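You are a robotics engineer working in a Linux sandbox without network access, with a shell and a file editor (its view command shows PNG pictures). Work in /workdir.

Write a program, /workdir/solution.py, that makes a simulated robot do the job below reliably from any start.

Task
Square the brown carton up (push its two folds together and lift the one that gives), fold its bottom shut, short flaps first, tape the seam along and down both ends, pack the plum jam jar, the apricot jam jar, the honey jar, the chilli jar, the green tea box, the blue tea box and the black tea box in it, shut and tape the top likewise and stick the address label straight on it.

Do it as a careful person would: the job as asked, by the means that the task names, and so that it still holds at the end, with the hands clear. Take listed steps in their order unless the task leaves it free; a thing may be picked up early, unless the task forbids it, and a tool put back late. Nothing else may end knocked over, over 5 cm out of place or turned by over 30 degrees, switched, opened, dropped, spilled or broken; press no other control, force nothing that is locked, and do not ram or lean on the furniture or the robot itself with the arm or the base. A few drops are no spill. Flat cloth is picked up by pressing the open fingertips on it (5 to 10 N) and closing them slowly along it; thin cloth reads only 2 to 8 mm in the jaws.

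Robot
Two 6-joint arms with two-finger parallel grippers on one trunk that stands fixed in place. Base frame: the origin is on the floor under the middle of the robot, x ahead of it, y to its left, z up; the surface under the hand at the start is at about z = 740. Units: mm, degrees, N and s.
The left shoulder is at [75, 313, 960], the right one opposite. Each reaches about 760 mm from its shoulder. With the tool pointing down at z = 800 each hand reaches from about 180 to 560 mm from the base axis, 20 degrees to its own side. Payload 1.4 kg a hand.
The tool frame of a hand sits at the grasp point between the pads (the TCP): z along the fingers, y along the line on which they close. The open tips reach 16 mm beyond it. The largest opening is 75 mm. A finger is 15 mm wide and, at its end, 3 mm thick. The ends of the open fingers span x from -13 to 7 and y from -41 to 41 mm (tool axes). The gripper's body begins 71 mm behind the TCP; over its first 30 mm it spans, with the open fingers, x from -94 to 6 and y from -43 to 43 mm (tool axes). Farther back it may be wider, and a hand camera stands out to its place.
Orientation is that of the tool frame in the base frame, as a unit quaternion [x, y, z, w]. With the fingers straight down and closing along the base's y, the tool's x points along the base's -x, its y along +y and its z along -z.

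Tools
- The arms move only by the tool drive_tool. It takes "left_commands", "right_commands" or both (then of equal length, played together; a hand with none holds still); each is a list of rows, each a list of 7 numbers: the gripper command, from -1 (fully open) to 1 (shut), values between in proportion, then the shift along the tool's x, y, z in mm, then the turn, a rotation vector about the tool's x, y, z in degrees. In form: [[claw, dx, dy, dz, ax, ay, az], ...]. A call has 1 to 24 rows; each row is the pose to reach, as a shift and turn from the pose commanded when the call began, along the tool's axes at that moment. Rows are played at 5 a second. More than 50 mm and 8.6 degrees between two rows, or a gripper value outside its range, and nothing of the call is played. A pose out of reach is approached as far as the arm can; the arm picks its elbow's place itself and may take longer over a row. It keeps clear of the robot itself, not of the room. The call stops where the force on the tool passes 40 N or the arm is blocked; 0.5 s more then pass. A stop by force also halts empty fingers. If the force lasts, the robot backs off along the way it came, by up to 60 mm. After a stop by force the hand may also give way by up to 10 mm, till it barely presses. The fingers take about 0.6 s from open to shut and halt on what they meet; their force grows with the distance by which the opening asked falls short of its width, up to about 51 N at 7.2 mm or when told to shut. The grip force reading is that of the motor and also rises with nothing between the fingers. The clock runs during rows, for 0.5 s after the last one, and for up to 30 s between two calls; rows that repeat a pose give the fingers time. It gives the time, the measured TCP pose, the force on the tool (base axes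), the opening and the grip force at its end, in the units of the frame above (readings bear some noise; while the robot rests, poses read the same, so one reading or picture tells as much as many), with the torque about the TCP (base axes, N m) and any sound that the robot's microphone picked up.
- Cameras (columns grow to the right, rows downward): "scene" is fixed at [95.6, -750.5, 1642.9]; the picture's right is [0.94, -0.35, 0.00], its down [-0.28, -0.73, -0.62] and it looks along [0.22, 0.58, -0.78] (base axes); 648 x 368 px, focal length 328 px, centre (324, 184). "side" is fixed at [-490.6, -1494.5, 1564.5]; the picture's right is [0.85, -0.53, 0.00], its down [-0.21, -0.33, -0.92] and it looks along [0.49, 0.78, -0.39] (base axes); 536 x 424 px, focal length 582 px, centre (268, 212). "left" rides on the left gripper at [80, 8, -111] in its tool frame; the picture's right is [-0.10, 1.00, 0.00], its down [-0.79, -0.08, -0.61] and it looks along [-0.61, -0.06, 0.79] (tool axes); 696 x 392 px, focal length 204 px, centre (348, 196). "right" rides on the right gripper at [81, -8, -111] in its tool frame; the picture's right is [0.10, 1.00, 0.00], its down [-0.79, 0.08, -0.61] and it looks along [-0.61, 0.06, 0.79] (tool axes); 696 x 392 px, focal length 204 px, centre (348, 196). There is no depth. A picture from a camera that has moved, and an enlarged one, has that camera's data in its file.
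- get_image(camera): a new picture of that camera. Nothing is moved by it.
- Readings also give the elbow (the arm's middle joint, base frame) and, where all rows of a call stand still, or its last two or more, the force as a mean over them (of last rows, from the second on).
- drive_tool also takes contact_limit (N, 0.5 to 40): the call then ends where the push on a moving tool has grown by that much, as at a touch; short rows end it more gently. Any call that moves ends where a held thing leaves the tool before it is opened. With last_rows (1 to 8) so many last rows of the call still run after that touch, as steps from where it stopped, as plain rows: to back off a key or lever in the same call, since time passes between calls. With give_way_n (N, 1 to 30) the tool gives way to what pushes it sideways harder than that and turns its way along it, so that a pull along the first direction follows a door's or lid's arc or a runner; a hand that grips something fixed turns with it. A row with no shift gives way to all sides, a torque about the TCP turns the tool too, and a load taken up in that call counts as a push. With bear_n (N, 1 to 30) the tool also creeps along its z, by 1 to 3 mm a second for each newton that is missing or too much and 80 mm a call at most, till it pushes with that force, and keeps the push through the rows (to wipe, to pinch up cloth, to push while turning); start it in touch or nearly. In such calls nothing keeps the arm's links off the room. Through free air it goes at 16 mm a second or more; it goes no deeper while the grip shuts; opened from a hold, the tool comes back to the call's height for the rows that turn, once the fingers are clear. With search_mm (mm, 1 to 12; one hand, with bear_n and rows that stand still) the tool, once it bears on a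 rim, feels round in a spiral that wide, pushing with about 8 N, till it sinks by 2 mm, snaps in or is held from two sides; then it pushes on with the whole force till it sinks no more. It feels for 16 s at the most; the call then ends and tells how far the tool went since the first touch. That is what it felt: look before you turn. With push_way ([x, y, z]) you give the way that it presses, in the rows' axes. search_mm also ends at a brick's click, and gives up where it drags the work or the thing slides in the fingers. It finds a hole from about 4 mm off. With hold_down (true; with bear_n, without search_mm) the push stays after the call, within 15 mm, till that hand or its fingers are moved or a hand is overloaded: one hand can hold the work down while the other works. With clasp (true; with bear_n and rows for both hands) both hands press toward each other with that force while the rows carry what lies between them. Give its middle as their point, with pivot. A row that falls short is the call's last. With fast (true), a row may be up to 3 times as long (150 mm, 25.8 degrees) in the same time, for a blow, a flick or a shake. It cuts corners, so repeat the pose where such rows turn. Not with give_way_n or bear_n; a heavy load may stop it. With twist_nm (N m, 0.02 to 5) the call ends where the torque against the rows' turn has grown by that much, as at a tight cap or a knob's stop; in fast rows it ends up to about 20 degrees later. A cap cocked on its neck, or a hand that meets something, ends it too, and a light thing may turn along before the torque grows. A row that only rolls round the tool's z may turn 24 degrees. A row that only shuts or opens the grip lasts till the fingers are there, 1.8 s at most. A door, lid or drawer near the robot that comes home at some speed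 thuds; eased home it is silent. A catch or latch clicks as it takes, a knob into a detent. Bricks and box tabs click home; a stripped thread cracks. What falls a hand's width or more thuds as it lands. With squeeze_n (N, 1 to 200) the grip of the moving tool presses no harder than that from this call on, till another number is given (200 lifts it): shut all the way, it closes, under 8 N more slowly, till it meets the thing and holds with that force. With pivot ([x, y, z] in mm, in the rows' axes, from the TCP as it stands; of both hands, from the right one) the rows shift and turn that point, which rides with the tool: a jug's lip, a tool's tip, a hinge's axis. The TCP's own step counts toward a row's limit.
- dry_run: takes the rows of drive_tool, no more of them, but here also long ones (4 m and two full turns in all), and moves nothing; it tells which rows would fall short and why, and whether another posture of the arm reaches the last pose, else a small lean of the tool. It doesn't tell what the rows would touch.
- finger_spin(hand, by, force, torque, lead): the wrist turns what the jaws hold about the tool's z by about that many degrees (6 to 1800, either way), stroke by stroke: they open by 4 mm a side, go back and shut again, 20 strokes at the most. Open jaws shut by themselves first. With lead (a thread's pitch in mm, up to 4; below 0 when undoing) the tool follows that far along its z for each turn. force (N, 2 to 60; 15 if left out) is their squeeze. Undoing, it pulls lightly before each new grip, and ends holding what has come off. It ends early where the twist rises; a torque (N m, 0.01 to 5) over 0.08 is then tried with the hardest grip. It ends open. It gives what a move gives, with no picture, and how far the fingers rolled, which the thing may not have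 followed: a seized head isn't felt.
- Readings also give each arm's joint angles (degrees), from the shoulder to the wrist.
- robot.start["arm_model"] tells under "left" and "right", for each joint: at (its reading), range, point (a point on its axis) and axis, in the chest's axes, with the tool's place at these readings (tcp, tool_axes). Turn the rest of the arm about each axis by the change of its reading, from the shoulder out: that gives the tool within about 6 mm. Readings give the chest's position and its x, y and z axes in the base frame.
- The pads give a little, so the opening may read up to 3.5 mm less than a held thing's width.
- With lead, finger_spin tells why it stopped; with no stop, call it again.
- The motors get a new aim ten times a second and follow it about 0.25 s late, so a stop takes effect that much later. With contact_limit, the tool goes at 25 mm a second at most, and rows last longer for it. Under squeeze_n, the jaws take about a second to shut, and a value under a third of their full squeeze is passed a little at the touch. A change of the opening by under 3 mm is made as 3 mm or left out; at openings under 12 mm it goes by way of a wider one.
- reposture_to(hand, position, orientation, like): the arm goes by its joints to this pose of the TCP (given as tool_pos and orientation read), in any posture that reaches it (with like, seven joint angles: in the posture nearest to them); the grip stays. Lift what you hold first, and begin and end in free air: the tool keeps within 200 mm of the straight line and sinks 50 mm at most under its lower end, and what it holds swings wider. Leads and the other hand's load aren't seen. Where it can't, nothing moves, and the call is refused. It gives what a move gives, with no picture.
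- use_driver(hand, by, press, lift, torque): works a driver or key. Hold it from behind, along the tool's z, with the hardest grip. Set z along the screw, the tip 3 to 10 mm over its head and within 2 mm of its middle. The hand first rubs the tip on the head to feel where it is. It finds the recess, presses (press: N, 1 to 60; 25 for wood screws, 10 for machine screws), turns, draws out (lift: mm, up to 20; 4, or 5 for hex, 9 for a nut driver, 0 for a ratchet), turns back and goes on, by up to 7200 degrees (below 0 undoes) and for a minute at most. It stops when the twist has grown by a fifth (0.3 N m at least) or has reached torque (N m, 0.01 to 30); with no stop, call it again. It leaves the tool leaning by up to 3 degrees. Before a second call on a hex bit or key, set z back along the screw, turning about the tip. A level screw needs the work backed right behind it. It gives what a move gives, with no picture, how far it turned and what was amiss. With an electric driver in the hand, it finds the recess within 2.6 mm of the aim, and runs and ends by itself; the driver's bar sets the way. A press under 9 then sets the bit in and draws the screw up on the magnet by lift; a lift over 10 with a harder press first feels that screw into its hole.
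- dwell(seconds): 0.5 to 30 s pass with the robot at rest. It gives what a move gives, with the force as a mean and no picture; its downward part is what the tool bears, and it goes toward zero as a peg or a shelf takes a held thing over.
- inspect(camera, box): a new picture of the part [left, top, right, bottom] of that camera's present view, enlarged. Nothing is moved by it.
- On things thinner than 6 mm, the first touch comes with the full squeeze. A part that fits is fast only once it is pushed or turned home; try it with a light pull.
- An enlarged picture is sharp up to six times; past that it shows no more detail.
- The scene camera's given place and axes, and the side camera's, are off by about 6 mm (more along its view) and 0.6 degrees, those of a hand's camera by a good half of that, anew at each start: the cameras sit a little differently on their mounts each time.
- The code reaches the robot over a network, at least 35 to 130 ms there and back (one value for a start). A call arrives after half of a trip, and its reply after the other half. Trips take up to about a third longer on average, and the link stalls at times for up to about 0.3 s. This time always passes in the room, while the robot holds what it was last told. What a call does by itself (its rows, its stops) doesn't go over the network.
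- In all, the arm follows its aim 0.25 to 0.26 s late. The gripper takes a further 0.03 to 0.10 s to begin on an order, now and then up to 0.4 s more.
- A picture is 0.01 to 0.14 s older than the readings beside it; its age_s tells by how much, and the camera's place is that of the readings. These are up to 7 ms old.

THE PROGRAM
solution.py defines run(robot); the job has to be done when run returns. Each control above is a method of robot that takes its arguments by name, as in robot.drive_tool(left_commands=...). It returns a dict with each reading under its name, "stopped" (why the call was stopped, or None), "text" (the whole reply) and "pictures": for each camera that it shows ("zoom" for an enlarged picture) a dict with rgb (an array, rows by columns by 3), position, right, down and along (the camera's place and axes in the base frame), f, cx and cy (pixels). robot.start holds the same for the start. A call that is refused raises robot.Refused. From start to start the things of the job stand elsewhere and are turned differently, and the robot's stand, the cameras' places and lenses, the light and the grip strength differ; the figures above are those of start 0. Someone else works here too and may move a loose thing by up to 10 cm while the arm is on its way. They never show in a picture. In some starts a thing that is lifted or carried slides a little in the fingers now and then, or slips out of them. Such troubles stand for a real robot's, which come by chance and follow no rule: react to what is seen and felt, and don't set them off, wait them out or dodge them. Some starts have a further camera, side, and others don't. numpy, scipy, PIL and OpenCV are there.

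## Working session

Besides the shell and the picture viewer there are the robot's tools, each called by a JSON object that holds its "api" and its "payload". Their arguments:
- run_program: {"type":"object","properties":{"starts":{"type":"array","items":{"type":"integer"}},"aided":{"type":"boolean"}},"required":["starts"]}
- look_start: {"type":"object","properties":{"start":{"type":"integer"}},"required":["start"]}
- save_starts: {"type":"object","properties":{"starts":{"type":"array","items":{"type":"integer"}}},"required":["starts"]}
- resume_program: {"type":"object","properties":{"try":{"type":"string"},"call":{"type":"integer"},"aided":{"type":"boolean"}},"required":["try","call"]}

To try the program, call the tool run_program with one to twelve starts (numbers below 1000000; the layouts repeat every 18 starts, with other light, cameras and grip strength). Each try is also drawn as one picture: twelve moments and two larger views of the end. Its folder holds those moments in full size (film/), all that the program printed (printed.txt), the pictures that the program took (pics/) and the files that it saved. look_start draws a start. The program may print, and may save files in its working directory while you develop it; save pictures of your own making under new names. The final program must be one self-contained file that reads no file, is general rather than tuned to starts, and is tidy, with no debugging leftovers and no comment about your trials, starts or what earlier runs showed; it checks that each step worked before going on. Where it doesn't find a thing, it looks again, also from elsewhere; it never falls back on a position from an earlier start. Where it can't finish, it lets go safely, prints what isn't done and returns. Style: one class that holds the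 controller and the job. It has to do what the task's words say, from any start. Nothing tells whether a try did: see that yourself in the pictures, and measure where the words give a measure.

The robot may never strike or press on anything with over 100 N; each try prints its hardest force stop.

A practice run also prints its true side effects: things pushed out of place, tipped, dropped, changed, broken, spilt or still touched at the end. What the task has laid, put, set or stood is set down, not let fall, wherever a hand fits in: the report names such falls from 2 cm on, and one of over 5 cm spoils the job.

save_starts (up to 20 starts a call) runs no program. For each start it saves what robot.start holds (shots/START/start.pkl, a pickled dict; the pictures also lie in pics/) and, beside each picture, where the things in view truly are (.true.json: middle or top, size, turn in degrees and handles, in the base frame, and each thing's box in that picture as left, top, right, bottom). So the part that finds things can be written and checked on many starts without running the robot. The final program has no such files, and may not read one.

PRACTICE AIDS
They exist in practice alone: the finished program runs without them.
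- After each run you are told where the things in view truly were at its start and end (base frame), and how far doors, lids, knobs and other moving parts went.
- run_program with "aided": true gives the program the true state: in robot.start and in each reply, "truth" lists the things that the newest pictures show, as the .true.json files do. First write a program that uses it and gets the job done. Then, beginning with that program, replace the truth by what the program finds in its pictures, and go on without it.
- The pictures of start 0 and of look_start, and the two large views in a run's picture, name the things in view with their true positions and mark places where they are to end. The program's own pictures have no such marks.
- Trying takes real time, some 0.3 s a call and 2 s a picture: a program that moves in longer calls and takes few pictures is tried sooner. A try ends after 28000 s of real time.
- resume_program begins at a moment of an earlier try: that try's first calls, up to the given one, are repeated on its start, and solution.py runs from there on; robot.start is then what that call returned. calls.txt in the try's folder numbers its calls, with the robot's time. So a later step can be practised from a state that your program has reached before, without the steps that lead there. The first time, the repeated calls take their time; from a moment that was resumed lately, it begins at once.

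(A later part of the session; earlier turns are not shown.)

```bash
cd /workdir; cat src/b_image.py src/b_shapes.py src/d_views.py
```

```text
# ---------------------------------------------------------------- pictures

def camera_axes(picture):
    return frame(vec(*picture["along"]), vec(*picture["right"]))


def project(view, points):
    local = (points - view.p) @ view.R
    return view.middle + view.f * local[..., :2] / np.maximum(local[..., 2:], 5)


def sample(image, pixels, outside=0.0):
    """An image's values at an array of (column, row) places."""
    flat = np.clip(pixels.reshape(-1, 2) - .5, -9, 9999).astype(np.float32)
    grid = np.resize(flat, (len(flat) // 1000 + 1, 1000, 2)) if len(flat) else np.zeros((1, 1, 2), np.float32)
    values = cv2.remap(image, grid, None, cv2.INTER_LINEAR, borderValue=(outside,) * 3)
    return values.reshape(-1, *image.shape[2:])[:len(flat)].reshape(pixels.shape[:-1] + image.shape[2:])


def cover(view, parts, grow):
    """The pixels behind convex parts, each given by its corners."""
    mask = np.zeros(view.rgb.shape[:2], np.uint8)
    for part in parts:
        if ((part - view.p) @ view.R[:, 2]).max() > 5:
            cv2.fillConvexPoly(mask, cv2.convexHull(project(view, part).astype(np.int32)), 1)
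    return cv2.dilate(mask, np.ones((2 * grow + 1,) * 2, np.uint8)).astype(np.float32)


def hiding(view, others, parts=None):
    """The pixels that the robot hides, and those other things that are not behind the given parts."""
    far = np.inf if parts is None else length(np.vstack(parts).mean(0) - view.p) + 20
    return np.maximum(view.hidden, cover(view, [part for part in others if length(part.mean(0) - view.p) < far], 2))


# How much a pixel looks like each thing, from its colour as a share of the table's.
LOOKS = {
    "board": lambda r, g, b: (np.minimum(r - b, 2.5 * (g - b)) - 2 * np.maximum(r - 2.5 * b, 0)) / .28,
    "gold": lambda r, g, b: (np.minimum(r, g) - 1.2 * b) / .16,
    "red": lambda r, g, b: (r - 2 * g + b) / .35,
    "green": lambda r, g, b: (g - np.maximum(r, b)) / .1,
    "blue": lambda r, g, b: (b - np.maximum(r, g)) / .1,
    "black": lambda r, g, b: (.6 - g - np.minimum(3 * (abs(r - g) + abs(b - g)), .4)) / .25,
    "white": lambda r, g, b: (np.minimum(r, b) - .25) / .45,
}


def look(view, name):
    return LOOKS[name](*np.moveaxis(view.colour, -1, 0))


def silhouette(view, parts, spacing=5):
    """Points on the outline of convex parts, as weights of their corners, and outward normals in the picture."""
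    pixels = project(view, np.vstack(parts))
    weights, normals, hulls, first = [], [], [], 0
    for part in parts:
        a = first + cv2.convexHull(pixels[first:first + len(part)].astype(np.float32), returnPoints=False)[:, 0]
        b, first = np.roll(a, -1), first + len(part)
        side = pixels[b] - pixels[a]
        outward = unit(side[:, ::-1] * (1, -1))
        hulls.append((outward, (outward * pixels[a]).sum(1)))
        ends = np.r_[0, np.cumsum(np.minimum(length(side), 500))]
        along = np.arange(spacing / 2, ends[-1], spacing)
        k = np.searchsorted(ends, along) - 1
        t = (along - ends[k]) / np.diff(ends)[k]
        mix = np.zeros((len(k), len(pixels)))
        mix[np.arange(len(k)), a[k]], mix[np.arange(len(k)), b[k]] = 1 - t, t
        weights.append(mix)
        normals.append(outward[k])
    weights, normals = np.vstack(weights), np.vstack(normals)
    points = weights @ np.vstack(parts)
    beside = project(view, points) + 2 * normals
    free = (points - view.p) @ view.R[:, 2] > 40
    for outward, offset in hulls:
        free &= (beside @ outward.T - offset).max(1) > 0
    return weights[free], normals[free]


def edges(view, image, hidden, parts, reach):
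    """Where the picture shows the outline: weights, normals and pixels, and how many points were in view."""
    weights, normals = silhouette(view, parts)
    steps = np.arange(-reach - 2, reach + 2.1, .5)
    lines = project(view, weights @ np.vstack(parts))[:, None] + normals[:, None] * steps[:, None]
    values, blind = sample(image, lines), sample(hidden, lines, 1.0) > 0
    drop = (values[:, :-6] - values[:, 6:]) * ~(blind[:, :-6] | blind[:, 6:])
    before, peak, after = drop[:, :-2], drop[:, 1:-1], drop[:, 2:]
    offsets = steps[4:-4] + .25 * (after - before) / np.maximum(2 * peak - before - after, 1e-6)
    merit = peak * (peak >= np.maximum(before, after)) * np.exp(-.5 * (steps[4:-4] / reach) ** 2)
    best, centre = (np.arange(len(merit)), merit.argmax(1)), len(steps) // 2
    seen = ~blind[:, centre - 3:centre + 4].any(1)
    found = seen & (merit[best] > .09)
    pixels = lines[:, centre] + normals * offsets[best][:, None]
    return weights[found], normals[found], pixels[found], seen.sum()


def fit(views, name, shape, guess, spread, others=(), reaches=(12, 7, 4, 3)):
    """Bring the outline of shape(x), a list of convex parts, onto the edges in the pictures.

    Gives x, its standard errors, and for each view the outline points that match and that are in view.
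    """
    layers = [(view, look(view, name), hiding(view, others, shape(guess))) for view in views]
    x, spread = guess, vec(*spread)

    def misses(trial):
        points = np.vstack(shape(trial))
        return np.concatenate([((project(view, weights @ points) - pixels) * normals).sum(1)
                               for view, (weights, normals, pixels, _) in zip(views, found)])

    for reach in reaches:
        found = [edges(*layer, shape(x), reach) for layer in layers]
        miss = misses(x)
        slopes = np.stack([misses(x + step) - miss for step in np.diag(spread / 1000)], 1) * 1000
        change = np.zeros(len(x))
        for scale in reach / vec(1, 2, 3, 4, 4, 4):
            trust = 1 / (1 + ((miss + slopes @ change) / scale) ** 2) / scale ** 2 / 4
            information = slopes.T * trust @ slopes + np.eye(len(x))
            change = -np.linalg.solve(information, slopes.T @ (trust * miss) + (x - guess) / spread)
        x = x + change * spread
    close = np.split(abs(misses(x)) < reaches[-1] / 1.5, np.cumsum([len(each[0]) for each in found])[:-1])
    matched, seen = vec(*map(np.sum, close)), vec(*[each[3] for each in found])
    return SimpleNamespace(x=x, errors=spread * np.sqrt(np.diag(np.linalg.inv(information))), matched=matched,
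                           seen=seen, support=matched.sum() / (seen.sum() + 5))


def scan(views, name, shape, guess, span, yaws, others=(), step=8, count=1):
    """The best (x, score) for shape(x) within a span round a guess, at places well apart."""
    shifts = vec(*product(*(np.arange(-side, side + 1, step) for side in span), (0,)))
    scores = np.zeros((len(yaws), len(shifts)))
    for view in views:
        hidden = hiding(view, others, shape(guess))
        image = cv2.GaussianBlur(np.clip(look(view, name), 0, 1), (0, 0), 1.5)
        for row, yaw in zip(scores, yaws):
            parts = shape(vec(*guess[:2], yaw, *guess[3:]))
            weights, normals = silhouette(view, parts, 2)
            few = np.linspace(0, len(weights), min(len(weights), 32), endpoint=False).astype(int)
            points, across = weights[few] @ np.vstack(parts), normals[few] @ view.R[:, :2].T * step * 1.2
            inner, outer = (project(view, shifts[:, None] + points + sign * across) for sign in (-1, 1))
            seen = (sample(hidden, inner, 1.0) + sample(hidden, outer, 1.0)) == 0
            row += ((sample(image, inner) - sample(image, outer)) * seen).sum(1) / 32 / len(views)
    best, places = scores.max(0), []
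    for _ in range(count):
        k = best.argmax()
        places.append((vec(*(guess[:2] + shifts[k, :2]), yaws[scores[:, k].argmax()], *guess[3:]), best[k]))
        best[length(shifts - shifts[k]) < 3 * step] = -1
    return places


GRID = np.stack(np.meshgrid(np.arange(100., 860, 5), np.arange(-740., 740, 5), TABLE, indexing="ij"), -1)[:, :, 0]


def carve(views, name, height, others=()):
    """A map over GRID of how well all pictures agree that a point at some height has a look."""
    total, weight = 0.0, .15
    for view in views:
        pixels = project(view, GRID + Z * height)
        seen = sample(hiding(view, others), pixels, 1.0) == 0
        seen = seen * np.minimum(350 / length(GRID - view.p), 1) ** 2
        total, weight = total + seen * np.clip(sample(look(view, name), pixels), 0, 1), weight + seen
    return total / weight


def peaks(chart, count):
    chart, places = cv2.GaussianBlur(chart, (0, 0), 2), []
    while len(places) < count and chart.max() > .2:
        places.append(GRID.reshape(-1, 3)[chart.argmax()])
        chart[length(GRID - places[-1]) < 42] = 0
    return places


# ---------------------------------------------------------------- the things
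# A place on the table is (x, y, yaw). The carton's own x runs across it, away from the robot,
# and its own y along it, to the left.

def place(parts, x):
    """Convex parts given in a thing's own frame, set on the table."""
    R = rot(Z, x[2])
    return [part @ R.T + (x[0], x[1], TABLE) for part in parts]


def block_at(x, middle, half):
    return Block(place([vec(*middle)], x)[0], rot(Z, x[2]), vec(*half))


def shifted(x, ahead, left=0.0, turn=0.0):
    """A place moved along its own axes."""
    return vec(*place([vec(ahead, left, 0)], x)[0][:2], x[2] + turn)


def flat_carton(x):
    """The upper faces of the flat carton."""
    def face(reach, *stations):
        return vec(*[(side * reach, y, z) for side in (-1, 1) for y, z in stations])

    return place([face(136.5, (-201.5, 13.5), (31.5, 13.5)), face(132.6, (38.5, 13.4), (201.5, 6.7)),
                  face(50.5, (-205, 13.5), (35, 13.5)), face(47, (35, 13.5), (205, 6.6)),
                  face(130, (20, 13.5), (50, 13))], x)


# The opened carton's stances: its axes, the angle of the flaps at its own lower end, its middle's height.
Stance = namedtuple("Stance", "R lower height")
LYING = Stance(rot(Y, -90), 0, 88.5)
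BOTTOM_UP = Stance(np.eye(3), 0, 136.5)
ON_END = Stance(rot(X, -90), 90, 123.5)
UPRIGHT = Stance(np.eye(3), 90, 52.3)
HALF_LONG, HALF_WIDE, HALF_HIGH = 121.7, 86.8, 50.5


def panels(x, stance):
    """Walls and flaps as blocks. x: place, shear, and the upper flaps' angles (left, right, near, far)."""
    across, blocks = level(x[3]), []
    walls = ((HALF_LONG * Y, across, HALF_WIDE, 47), (-HALF_LONG * Y, across, HALF_WIDE, 47),
             (-HALF_WIDE * across, Y, HALF_LONG, HALF_HIGH), (HALF_WIDE * across, Y, HALF_LONG, HALF_HIGH))
    for (middle, along, half, high), upper in zip(walls, x[4:]):
        out = unit(middle - along * (middle @ along))
        blocks.append((middle, (along, out, Z), (half + 1.7, 1.75, high)))
        for end, angle in ((Z, upper), (-Z, stance.lower)):
            way, normal = end * cos(angle) - out * sin(angle), end * sin(angle) + out * cos(angle)
            blocks.append((middle + end * high + way * 43, (along, normal, way), (half - 5.2, 1.75, 43)))
    R = rot(Z, x[2]) @ stance.R
    centre = vec(x[0], x[1], TABLE + stance.height * (cos(x[3]) if stance is LYING else 1))
    return [Block(centre + R @ p, R @ np.stack(axes, 1), vec(*half)) for p, axes, half in blocks]


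# The tape gun's frame lies in the middle of its handle, with x toward the roller.
GUN_HEIGHT, GUN_WEIGHT, GUN_CENTRE, ROLLER = 29.0, .45 * 9.81, vec(105, 15, 0), vec(231, -34, 0)
GUN_RED = [vec(*product((-65, 65), (-10, 10), (-11, 11))), cylinder(38, 24, 25) + (126, 28, 0)]
GUN_BALLS = vec(*[(x, 0, 0, 15) for x in (-55, -25, 5, 35, 65)], (185, -15, 0, 27), (222, -22, 0, 27),
                *[(126 + 30 * cos(a), 28 + 30 * sin(a), 0, 26) for a in range(0, 360, 60)])


def gun_shape(x):
    return place([part + Z * GUN_HEIGHT for part in GUN_RED], x)


def gun_balls(places):
    """The gun's outline at each of N places."""
    middles = places[:, None] * (1, 1, 0) + GUN_BALLS[:, :3] @ rot(Z, places[:, 2]).transpose(0, 2, 1)
    return np.dstack([middles + Z * (TABLE + GUN_HEIGHT), np.broadcast_to(GUN_BALLS[:, 3], middles.shape[:2])])


def gun_blocks(x):
    return [block_at(x, (0, 0, 29), (65, 11, 13)), block_at(x, (126, 28, 29), (50, 50, 25)),
            block_at(x, (205, -20, 29), (38, 26, 27))]


# The label's free end points along its own -x.
LABEL, FEEDER_HEIGHT = vec(*product((-57, 57), (-38, 38), (0,))), 75.0


def label_shape(x):
    return place([LABEL + Z * FEEDER_HEIGHT], x)


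# How many goods there are of each look, and their sizes as they stand and as they may lie.
GOODS = {"gold": 4, "green": 1, "blue": 1, "black": 1}
JAR = (vec(46, 46, 62), vec(62, 46, 46))
TEA = (vec(52, 40, 68), vec(68, 52, 40), vec(68, 40, 52))


def standing(good):
    return good.size[2] > good.size[0]


def good_block(good):
    return block_at(good.x, Z * good.size[2] / 2, good.size / 2 * ((.92, .92, 1) if good.look == "gold" else 1))


def good_shape(good):
    """The shape function of a tea box, or of a jar's lid."""
    if good.look != "gold":
        part = (CUBE + Z) * good.size / 2
    else:
        part = cylinder(22, 53, 62) if standing(good) else cylinder(22, 22, 31) @ rot(Y, 90).T + Z * 23
    return lambda x: place([part + Z * good.floor], x)


    # ------------------------------------------------------------ taking pictures

    def viewpoints(self, arm, target, distance, count=1, rises=(50, 90), turns=(0, 360), spread=False):
        """Poses from which the hand camera shows a target clear of the fingers.

        A single one lies near the arm's present posture; several lie far from each other, in
        the eye's place or, with spread, in the joints.
        """
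        n = 1500
        rise = self.random.uniform(*rises, n)
        gaze = -level(self.random.uniform(*turns, n)) * cos(rise)[:, None] - Z * sin(rise)[:, None]
        eye = target - gaze * distance * self.random.uniform(.9, 1.1, (n, 1))
        R = frame(gaze, level(self.random.uniform(0, 360, n))) @ frame(vec(-sin(17), 0, cos(17)), X).T
        p = eye - R @ arm.camera.p
        q = self.exact(arm, p, R)
        keep = np.flatnonzero(slack(q) > 8)
        keep = keep[self.clearance(arm, q[keep], SHUT, self.obstacles()) > 35] if len(keep) else keep
        if not len(keep):
            raise RuntimeError(f"the {arm.name} hand finds no place to look from")
        here = self.solve(arm, arm.aim)
        chosen = [keep[length(q[keep] - here).argmin()]]
        place = q * (1, 1, 1, 1.5, 1.5, .8) if spread else eye
        while len(chosen) < count:
            chosen.append(keep[length(place[keep, None] - place[chosen]).min(1).argmax()])
        tour = chosen[:1]
        for _ in chosen[1:]:
            tour.append(min(set(chosen) - set(tour), key=lambda k: abs(q[k] - q[tour[-1]]).max(), default=tour[0]))
        return [Pose(p[k], R[k]) for k in tour]

    def aim_camera(self, view):
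        """Set a view's place and axes from its joint readings and the arm's calibration."""
        arm = view.arm
        p, R = self.true_pose(arm, view.q)[:2]
        view.p = p + R @ (arm.camera.p + arm.errors[9:12])
        view.R = R @ Rotation.from_rotvec(arm.errors[12:], degrees=True).as_matrix() @ arm.camera.R
        return view

    def photo(self, arm):
        """A picture of a hand camera, with its place, its colours and what the robot hides in it."""
        picture = self.call("get_image", camera=arm.name)["pictures"][arm.name]
        R = camera_axes(picture) @ arm.camera.R.T
        q = inverse(arm.side, picture["position"] - R @ arm.camera.p, R) + PLAY * arm.way
        view = SimpleNamespace(arm=arm, q=q, rgb=picture["rgb"], f=picture["f"],
                               middle=vec(picture["cx"], picture["cy"]))
        view.robot = [(each, self.joints(each), self.width(each)) for each in self.arms]
        return self.develop(self.aim_camera(view))

    def develop(self, view):
        parts = []
        for arm, q, width in view.robot:
            own = arm is view.arm
            groups = self.outline(arm, (view.q if own else q + SAG * gravity(q))[None], width)
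            for balls in groups[:4] + groups[5:] if own else groups:
                reach = balls[0, :, None, 3:] * .9 + (0 if own else 10)
                parts.append((balls[0, :, None, :3] + reach * CUBE @ view.R.T).reshape(-1, 3))
        view.hidden = cover(view, parts, 6)
        rgb = cv2.GaussianBlur(view.rgb.astype(np.float32), (0, 0), .7)
        table = project(view, vec(*product(range(330, 600, 10), range(-580, 480, 10), (TABLE,))))
        colours = sample(rgb, table[sample(view.hidden, table, 1.0) == 0])
        colours = colours[colours.max(1) < 250]
        if len(colours) > 300:
            colours = colours[colours[:, 2] >= np.percentile(colours[:, 2], 70)]
            view.arm.casts.append(np.median(colours / (colours[:, 2:] + 1), axis=0))
        colour = rgb / np.median(view.arm.casts or [np.ones(3)], axis=0)
        view.colour = (colour / (np.percentile(colour[..., 2], 92) + 1)).astype(np.float32)
        return view

    def photos(self, arm, target, distance, count=1, **options):
        views = []
        for pose in self.viewpoints(arm, target, distance, count, **options):
            self.move(arm, pose._replace(grip=SHUT), hold=2)
            views.append(self.photo(arm))
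        return views
```

```bash
cd /workdir; cat src/e_sight.py src/h_tape.py src/i_label.py src/j_job.py
```

```text
    # ------------------------------------------------------------ what stands where

    def surroundings(self):
        """The leaflet, the wall and what stands on the neighbouring tables."""
        near, middle, half = (self.table.near, self.table.middle, 240) if self.table else (160, 0, 450)
        aside = 845 if self.table else 700
        return [Block(vec(near + 515, middle - 15, 873), rot(Y, 33), vec(5, half, 162)),
                Block(vec(near + 720, 0, 1000), np.eye(3), vec(100, 1000, 600)),
                Block(vec(500, middle + aside, TABLE), np.eye(3), vec(400, 220, 110)),
                Block(vec(500, middle - aside - 150, TABLE), np.eye(3), vec(400, 220, 100))]

    def things(self, but=None):
        """The things of the job that no hand has, as blocks."""
        away = [id(thing) for thing in (but, self.left.held, self.right.held)]
        blocks = [good_block(good) for good in self.goods if id(good) not in away]
        if self.carton and self.carton is not but:
            x, stance = self.carton.x, self.carton.stance
            blocks += panels(x, stance) if stance else [block_at(x, (0, 0, 7), (137, 205, 7))]
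        if self.gun and id(self.gun) not in away:
            blocks += gun_blocks(self.gun.x)
        if self.label and self.label is not but:
            blocks.append(block_at(self.label.x, (12, 0, 38), (75, 60, 38)))
        return blocks

    def obstacles(self):
        unseen = [] if self.surveyed else [Block(vec(500, 0, TABLE), np.eye(3), vec(350, 750, 75))]
        return self.surroundings() + self.things() + unseen

    def on_table(self, p, margin):
        x, y = p[..., 0] - self.table.near, p[..., 1] - self.table.middle
        return (x > margin) & (abs(y) < 615 - margin) & (x < np.where(abs(y + 15) < 210 + margin, 430, 615) - margin)

    # ------------------------------------------------------------ finding things

    def survey(self):
        """Calibrate both arms on the flat carton, then find the table and all that is on it."""
        self.rest(self.right, self.left)
        views, guess, yaws = [self.photo(arm) for arm in self.arms], vec(430, -20, 0), np.arange(-60., 61, 5)
        spread = (.5, .7, .7, 3, 1.5, 3, 10, 10, 10, 3, 3, 6, .4, .4, .4)

        def calibrated(x):
            self.left.errors, self.right.errors = x[3:18], x[18:]
            for view in views:
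                self.aim_camera(view)
            return flat_carton(x)

        for _ in range(3):
            guess = scan(views, "board", flat_carton, guess, (200, 220), yaws, step=20)[0][0]
            views = []
            for arm in (self.right, self.left):
                views += self.photos(arm, vec(*guess[:2], TABLE), 310, 12, rises=(48, 90), spread=True)
                self.rest(arm)
            starts = scan(views, "board", flat_carton, guess, (140, 140), yaws, step=20, count=2)
            best = max((fit(views, "board", calibrated, np.r_[x, np.zeros(30)], (30, 30, 10, *spread, *spread),
                            reaches=(30, 25, 18, 12, 8, 5, 3, 3)) for x, _ in starts), key=lambda one: one.support)
            sound = best.support > .75 and (best.matched < .4 * best.seen).sum() < 3
            calibrated(best.x * sound)
            for arm in self.arms:
                arm.aim = self.pose(arm)._replace(grip=SHUT)
            if sound:
                break
        else:
            raise RuntimeError("the flat carton is not to be seen")
        self.carton = SimpleNamespace(name="the carton", x=best.x[:3], stance=None)
        views += self.photos(self.right, vec(430, -430, TABLE), 380, 3)
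        self.rest(self.right)
        views += self.photos(self.left, vec(470, 330, TABLE), 400, 4)
        chart = carve(views, "white", 0)
        ahead, across = np.median(chart[:, 60:-60], 1), np.median(chart[50:90, 200:], 0)
        self.table = SimpleNamespace(near=GRID[2 + (ahead[4:] - ahead[:-4])[:60].argmax(), 0, 0],
                                     middle=GRID[0, 202 + (across[4:] - across[:-4]).argmin(), 1] - 615)
        self.rest(self.left)
        side = vec(self.table.near + 180, self.table.middle - 400, 0)
        self.gun = SimpleNamespace(name="the tape gun", x=side)
        self.find_gun(views[24:27], 250)
        self.gun.home = self.gun.x
        self.label = SimpleNamespace(name="the label", x=side)
        self.find_label(views[24:27], 250)
        self.find_goods(views)
        self.surveyed = True

    def locate(self, thing, name, shape, spread, views, span, turn, step, arms=None, tries=3):
        """Fit a thing's place to pictures, searching a span round its last one; else look from elsewhere."""
        others = [corners(block) for block in self.things(thing)]
        yaws = thing.x[2] + np.arange(-turn, turn + 1., 8)
        for attempt in range(tries):
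            if attempt:
                views = self.views_of(np.vstack(shape(thing.x)).mean(0), arms or [self.right], 1 + attempt)
            starts = [thing.x] + [x for x, _ in scan(views, name, shape, thing.x, (span, span), yaws, others, step, 2)]
            fits = [fit(views, name, shape, x, spread, others, 2 + step * vec(1, .6, .3, .2)) for x in starts]
            best = max(fits, key=lambda one: one.matched.sum() * one.support)
            if best.support > .6 - .07 * attempt and best.errors[:2].max() < 3:
                thing.x = best.x
                return best
        raise RuntimeError(f"{thing.name} is not to be seen")

    def views_of(self, target, arms, count=1, distance=340, rises=(45, 80)):
        views = []
        for arm in arms:
            views += self.photos(arm, target, distance, count, rises=rises)
            if len(arms) > 1:
                self.rest(arm)
        return views

    def find_gun(self, views, span=110):
        self.locate(self.gun, "red", gun_shape, (15, 15, 10), views, span, 176 if span > 150 else 32, 10)

    def find_label(self, views, span=110):
        self.locate(self.label, "white", label_shape, (15, 15, 10), views, span, 64 if span > 150 else 32, 8)

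    def carton_shape(self, x):
        return [corners(block) for block in panels(x, self.carton.stance)] if self.carton.stance else flat_carton(x)

    def find_carton(self, *arms, views=None, flaps=8):
        """Measure the carton's place, shear and upper flaps, by the cameras of the given hands."""
        carton = self.carton
        spread = (20, 20, 8, 8 if carton.stance.lower == 0 else .3, *[flaps] * 4) if carton.stance else (20, 20, 8)
        views = views or self.views_of(np.vstack(self.carton_shape(carton.x)).mean(0), arms, 3 - len(arms))
        return self.locate(carton, "board", self.carton_shape, spread, views, 120, 32, 12, arms=arms)

    def find_goods(self, views):
        """Find the goods that are not on the list, looking over the table part by part if need be."""
        spots = ((200, 350), (380, 400), (250, 50), (250, -250), (150, 450), (400, 200))
        for ahead, aside in (*spots, (None, None)):
            for name, count in GOODS.items():
                missing = count - sum(good.look == name for good in self.goods)
                for merit, good in self.candidates(views, name, missing) if missing else ():
                    free = all(length(good.x[:2] - other.x[:2]) > 38 for other in self.goods)
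                    if missing and free and merit > .3:
                        self.goods.append(good)
                        missing -= 1
            if len(self.goods) == sum(GOODS.values()):
                return
            if ahead:
                arm, target = self.left if aside > 0 else self.right, vec(self.table.near + ahead, aside, TABLE)
                self.rest(self.other(arm))
                views = views[-8:] + self.photos(arm, target, 360, 3)
        raise RuntimeError("not all the goods are to be seen")

    def candidates(self, views, name, count):
        """Goods of one look that the pictures may show, standing or lying, the likeliest first."""
        others, found = [corners(block) for block in self.things()], []
        for size in JAR if name == "gold" else TEA:
            height = 60 if size is JAR[0] else 23
            yaws = np.arange(0, 1 if size is JAR[0] else 360 if name == "gold" else 180, 15.)
            for p in peaks(carve(views, name, height, others) * self.on_table(GRID, 10), count + 2):
                good = SimpleNamespace(name="a good", look=name, size=size, floor=0.0, packed=False)
                near = [view for view in views if not sample(view.hidden, project(view, p + Z * height), 1.0)]
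                near = sorted(near, key=lambda view: length((view.p - p) * (1, 1, .3)))[:5]
                if len(near) > 1:
                    x, score = scan(near, name, good_shape(good), p * (1, 1, 0), (30, 30), yaws, others, 5)[0]
                    result = fit(near, name, good_shape(good), x, (10, 10, 20), others, (6, 4, 3))
                    good.x = result.x
                    found.append(((score + result.support) / 2 - (.1 if standing(good) else .2), good))
        return sorted(found, key=lambda entry: -entry[0])

    # ------------------------------------------------------------ the tape gun

    def gun_room(self, places, grip):
        """The right hand's room at the gun's handle, for each place of the gun."""
        poses = [placed(grip, x, GUN_HEIGHT) for x in places]
        blocks = self.surroundings() + self.things(self.gun)
        return np.minimum(self.room(self.right, poses, blocks, 49),
                          self.room(self.right, [moved(pose, 45 * Z) for pose in poses], blocks, 49))

    def parking(self):
        """A place out of the way where the hand can take the gun by either grip."""
        places = vec(*product(range(200, 560, 20), range(-640, -200, 20), [*range(-140, -30, 10), *range(30, 141, 10)]))
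        balls = gun_balls(places)
        free = np.min([gap(balls, block).min(1) for block in self.surroundings() + self.things(self.gun) + self.reserved()], 0)
        keep = self.on_table(balls[:, 4:], 15).all(1) & (free > 12)
        places, balls, free = places[keep], balls[keep], free[keep]
        room = np.min([free, self.gun_room(places, MOVING_GRIP), self.gun_room(places, TAPING_GRIP)], 0)
        cost = 6 * ~self.on_table(balls, 0).all(1) + .01 * abs(places - self.gun.x) @ (1, 1, 2)
        best = np.argsort(cost - np.minimum(room, 28))[:200]
        room = np.minimum(room[best], self.apart(balls[best], self.swept(self.right)[None]).min(1))
        if room.max(initial=0) < 4:
            raise RuntimeError("there is no place for the tape gun")
        return places[best[(np.minimum(room, 28) - cost[best]).argmax()]]

    def take_gun(self, grip):
        arm, gun = self.right, self.gun
        was = gun.x
        hover = self.reachable(arm, backed(placed(grip, was, GUN_HEIGHT), 80, grip=60))
        self.move(arm, hover, hold=2)
        self.find_gun([self.photo(arm)])
        if length(gun.x[:2] - was[:2]) > 25:
            raise RuntimeError("the tape gun is not where it was")
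        self.stay(arm, hover)
        pose = placed(grip, gun.x, GUN_HEIGHT)
        self.drive(arm, backed(pose, 40, grip=49), step=20, settle=1)
        gun.grip = grip
        self.take(arm, gun, pose, 23, 200, gun_balls(gun.x[None])[0], weight=GUN_WEIGHT,
                  centre=(GUN_CENTRE - grip.p) @ grip.R, point=(ROLLER - grip.p) @ grip.R)

    def lay_gun(self, x):
        arm, gun = self.right, self.gun
        self.move(arm, moved(placed(gun.grip, x, GUN_HEIGHT), 45 * Z), step=20)
        self.put(arm, placed(gun.grip, x, GUN_HEIGHT), 28)
        gun.x = x

    def move_gun(self, x):
        """Lay the gun at a place, by a grip that the hand can reach at both ends."""
        grip = max((MOVING_GRIP, TAPING_GRIP), key=lambda grip: self.gun_room([self.gun.x, x], grip).min())
        self.take_gun(grip)
        self.lay_gun(x)
        self.find_gun([self.photo(self.right)])

    def park_gun(self):
        """Lay the gun where it is out of the way and can be taken for taping, unless it lies so."""
        for _ in range(3):
            balls = gun_balls(self.gun.x[None])
            room = min(self.gun_room([self.gun.x], TAPING_GRIP)[0], self.apart(balls, self.swept(self.right)[None]).min(),
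                       *[gap(balls, block).min() for block in self.reserved()])
            if room > 0:
                return
            self.move_gun(self.parking())

    def tape(self, height):
        """Roll the tape up one end wall, along the seam and down the other, and cut it there."""
        arm, gun = self.right, self.gun

        def roll(*stages, **options):
            self.work(right=[rolling(gun.grip, *stage) for stage in stages], **{"step": 8, "hold": 1, **options})

        def roller():
            p, R = self.pose(arm)[:2]
            return (p + R @ arm.point - (*self.carton.x[:2], TABLE + height)) @ rot(Z, self.carton.x[2])

        self.take_gun(TAPING_GRIP)
        self.site, self.heard = (self.carton.x, height), []
        self.approach(right=rolling(gun.grip, -200, 50, 85), step=20)
        roll((-175, -20, 92), (-150, -46, 94), step=20, settle=2)
        roll((-130, -46, 94), (-130, -46, 94, 6.5 * Y), (-130, -46, 94, 6.5 * Y), (-130, -10, 94, 6.5 * Y))
        for z in range(-5, 40, 5):
            roll((-130, z, 94, 2 * Y))
            if roller()[1] > -119:
                break
        roll((-112, 16, 92), (-110, 14, 92, -6.5 * Z), step=6)
        roll((-60, 14, 86, -8 * Z), (-15, 14, 84, -10 * Z))
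        self.work([sweeping(FAR, 90), sweeping(FAR, 90, 0, 25), moved(anchoring(30), 25 * Y), anchoring(10)])
        self.work([anchoring(0), anchoring(0, 15)], step=8, hold=1)
        roll((60, 14, 62, -8 * Z), (108, 14, 45, -6.5 * Z), turn=3)
        roll((112, 14, 42), (130, 14, 42), (138, 0, 42), (134, -10, 42))
        roll((131, -10, 42, -6.5 * Y), (131, -10, 42, -6.5 * Y), (131, -46, 40, -6.5 * Y))
        roll((131, -46, 58, -3 * Y), turn=3)
        roll((140, -50, 58), (180, -50, 58))
        roll((180, 50, 62), (60, 50, 80), (-170, 50, 90), step=20)
        self.work([anchoring(0), anchoring(40)])
        self.rest(self.left)
        self.lay_gun(gun.x)
        self.find_carton(*self.arms)
        if self.carton.x[6:].min() < 75:
            raise RuntimeError("the tape doesn't hold the flaps")

    # ------------------------------------------------------------ the label

    def turn_for_label(self):
        """Slide the shut carton round until its seam runs across, clear of the gun's own place."""
        aside = max(-50, shifted(self.gun.home, 126, 28)[1] + 215)
        self.slide(vec(max(420, self.table.near + 115), aside, 2), 60, 124, 30, 9, 0)

    def take_label(self):
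        arm, label = self.right, self.label
        self.find_label(self.views_of(label_shape(label.x)[0].mean(0), [arm], 2, 260, (55, 90)))
        self.site = (label.x, FEEDER_HEIGHT)
        pitches = np.arange(35, 66, 5)
        room = self.room(arm, [placed(on_label(-39, 2, pitch), *self.site) for pitch in pitches], self.surroundings())
        pitch = pitches[np.minimum(room, 12).argmax()]
        pinch = on_label(-39, 2, pitch, 49)
        self.approach(right=moved(backed(pinch, 40), 70 * Z))
        self.work(right=backed(pinch, 40), settle=1)
        self.work(right=pinch, step=10, settle=2)
        self.jaws(arm, SHUT, 20)
        self.work(right=[moved(pinch, vec(x, 0, z), grip=SHUT) for x, z in ((-8, 15), (-15, 40), (-20, 90), (-20, 130))],
                  step=10)
        self.carry(arm, vec(*product((-25, 25), (0,), (25, 70, 110), (20,))))

    def stick_label(self):
        """Lay the label's far end on the near flap, press it on, let go, and dab the rest down."""
        arm = self.right
        self.site = (shifted(self.carton.x, -42, 0, 90), 102.5)
        self.approach(dabbing(120, 80), on_label(-12, 120, 35))
        self.work(right=on_label(-12, 80, 35), settle=2)
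        self.work(right=on_label(-12, 64, 35), step=5)
        self.work(right=[on_label(x, z, 35) for x, z in ((-24, 45), (-32, 25), (-36, 12), (-38, 4))], step=8, hold=1)
        self.work(dabbing(45, 20), settle=1)
        self.work([dabbing(45, 0), dabbing(45, 0, 8)], step=8, hold=1)
        self.jaws(arm, 14)
        self.carry(arm)
        self.work(right=[backed(on_label(-38, 4, 35, 14), back) for back in (15, 40)], step=6)
        self.work(right=moved(backed(on_label(-38, 4, 35, 14), 100), 30 * Z))
        stops = 45, 20, -5, -28, -48
        for a, b in zip(stops, stops[1:]):
            self.work([dabbing(a, 0), dabbing(a, 12), dabbing(b, 12), dabbing(b, 0), dabbing(b, 0, 8)], step=10, hold=1)
        self.work([dabbing(stops[-1], 0), dabbing(stops[-1], 70)])

    # ------------------------------------------------------------ the job

    def recover(self, arms):
        """Free the hands after trouble: what they still hold goes back, what they lost is looked for."""
        for arm in arms:
            lost = arm.held if arm.held and self.width(arm) < arm.girth - 6 else None
            if lost:
                arm.held = None
                self.carry(arm)
            if not arm.held and self.width(arm) < 20:
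                self.jaws(arm, 25)
            with suppress(RuntimeError):
                self.drive(arm, self.reachable(arm, moved(backed(arm.aim, 25), 25 * Z)), step=15, hold=1)
            self.resume(arm)
            if arm.held:
                self.move(arm, self.reachable(arm, moved(arm.source, 45 * Z, grip=SHUT)), step=20)
                self.put(arm, arm.source, 22)
            elif lost is self.gun and lost:
                self.gun.x = vec(*arm.aim.p[:2], self.gun.x[2])
                self.find_gun(self.views_of(vec(*arm.aim.p[:2], TABLE), [arm], 3), 250)
            elif lost:
                self.forget(lost)
        self.rest(*arms)

    def attempt(self, step, arms, *arguments):
        """Do a step; after trouble, free the given hands and try again."""
        for tries_left in (3, 2, 1, 0):
            try:
                return step(*arguments)
            except RuntimeError as trouble:
                if not tries_left:
                    raise
                print(f"Trying again: {trouble}.")
                self.recover(arms)

    def open_carton(self):
        self.park_gun()
        self.rest(self.right)
        self.make_room()
        self.square_up()

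    def run(self):
        steps = list(self.steps())
        for k, (_, step) in enumerate(steps):
            try:
                step()
            except RuntimeError as trouble:
                with suppress(RuntimeError):
                    self.recover(self.arms)
                print(f"Stopped: {trouble}. Not done: {', '.join(name for name, _ in steps[k:])}.")
                return
        print("The carton is packed, taped and labelled.")

    def steps(self):
        both, right = self.arms, [self.right]
        yield "finding the things", self.survey
        yield "squaring the carton up", lambda: self.attempt(self.open_carton, both)
        yield "standing it bottom up", self.stand_bottom_up
        yield "folding the bottom", self.fold_bottom
        yield "taping the bottom", lambda: self.tape(187)
        yield "turning it upright", self.turn_upright
        yield "sliding it to the goods", lambda: self.drag_to("packing")
        yield "packing", self.pack
        yield "sliding it back", lambda: self.drag_to("closing")
        yield "folding the top", self.fold_top
        yield "taping the top", lambda: self.tape(102.5)
        yield "turning it for the label", self.turn_for_label
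        yield "putting the tape gun back", lambda: self.attempt(self.move_gun, right, self.gun.home)
        yield "taking the label", self.take_label
        yield "sticking the label on", self.stick_label
        yield "drawing the hands back", lambda: self.rest(*both)
```

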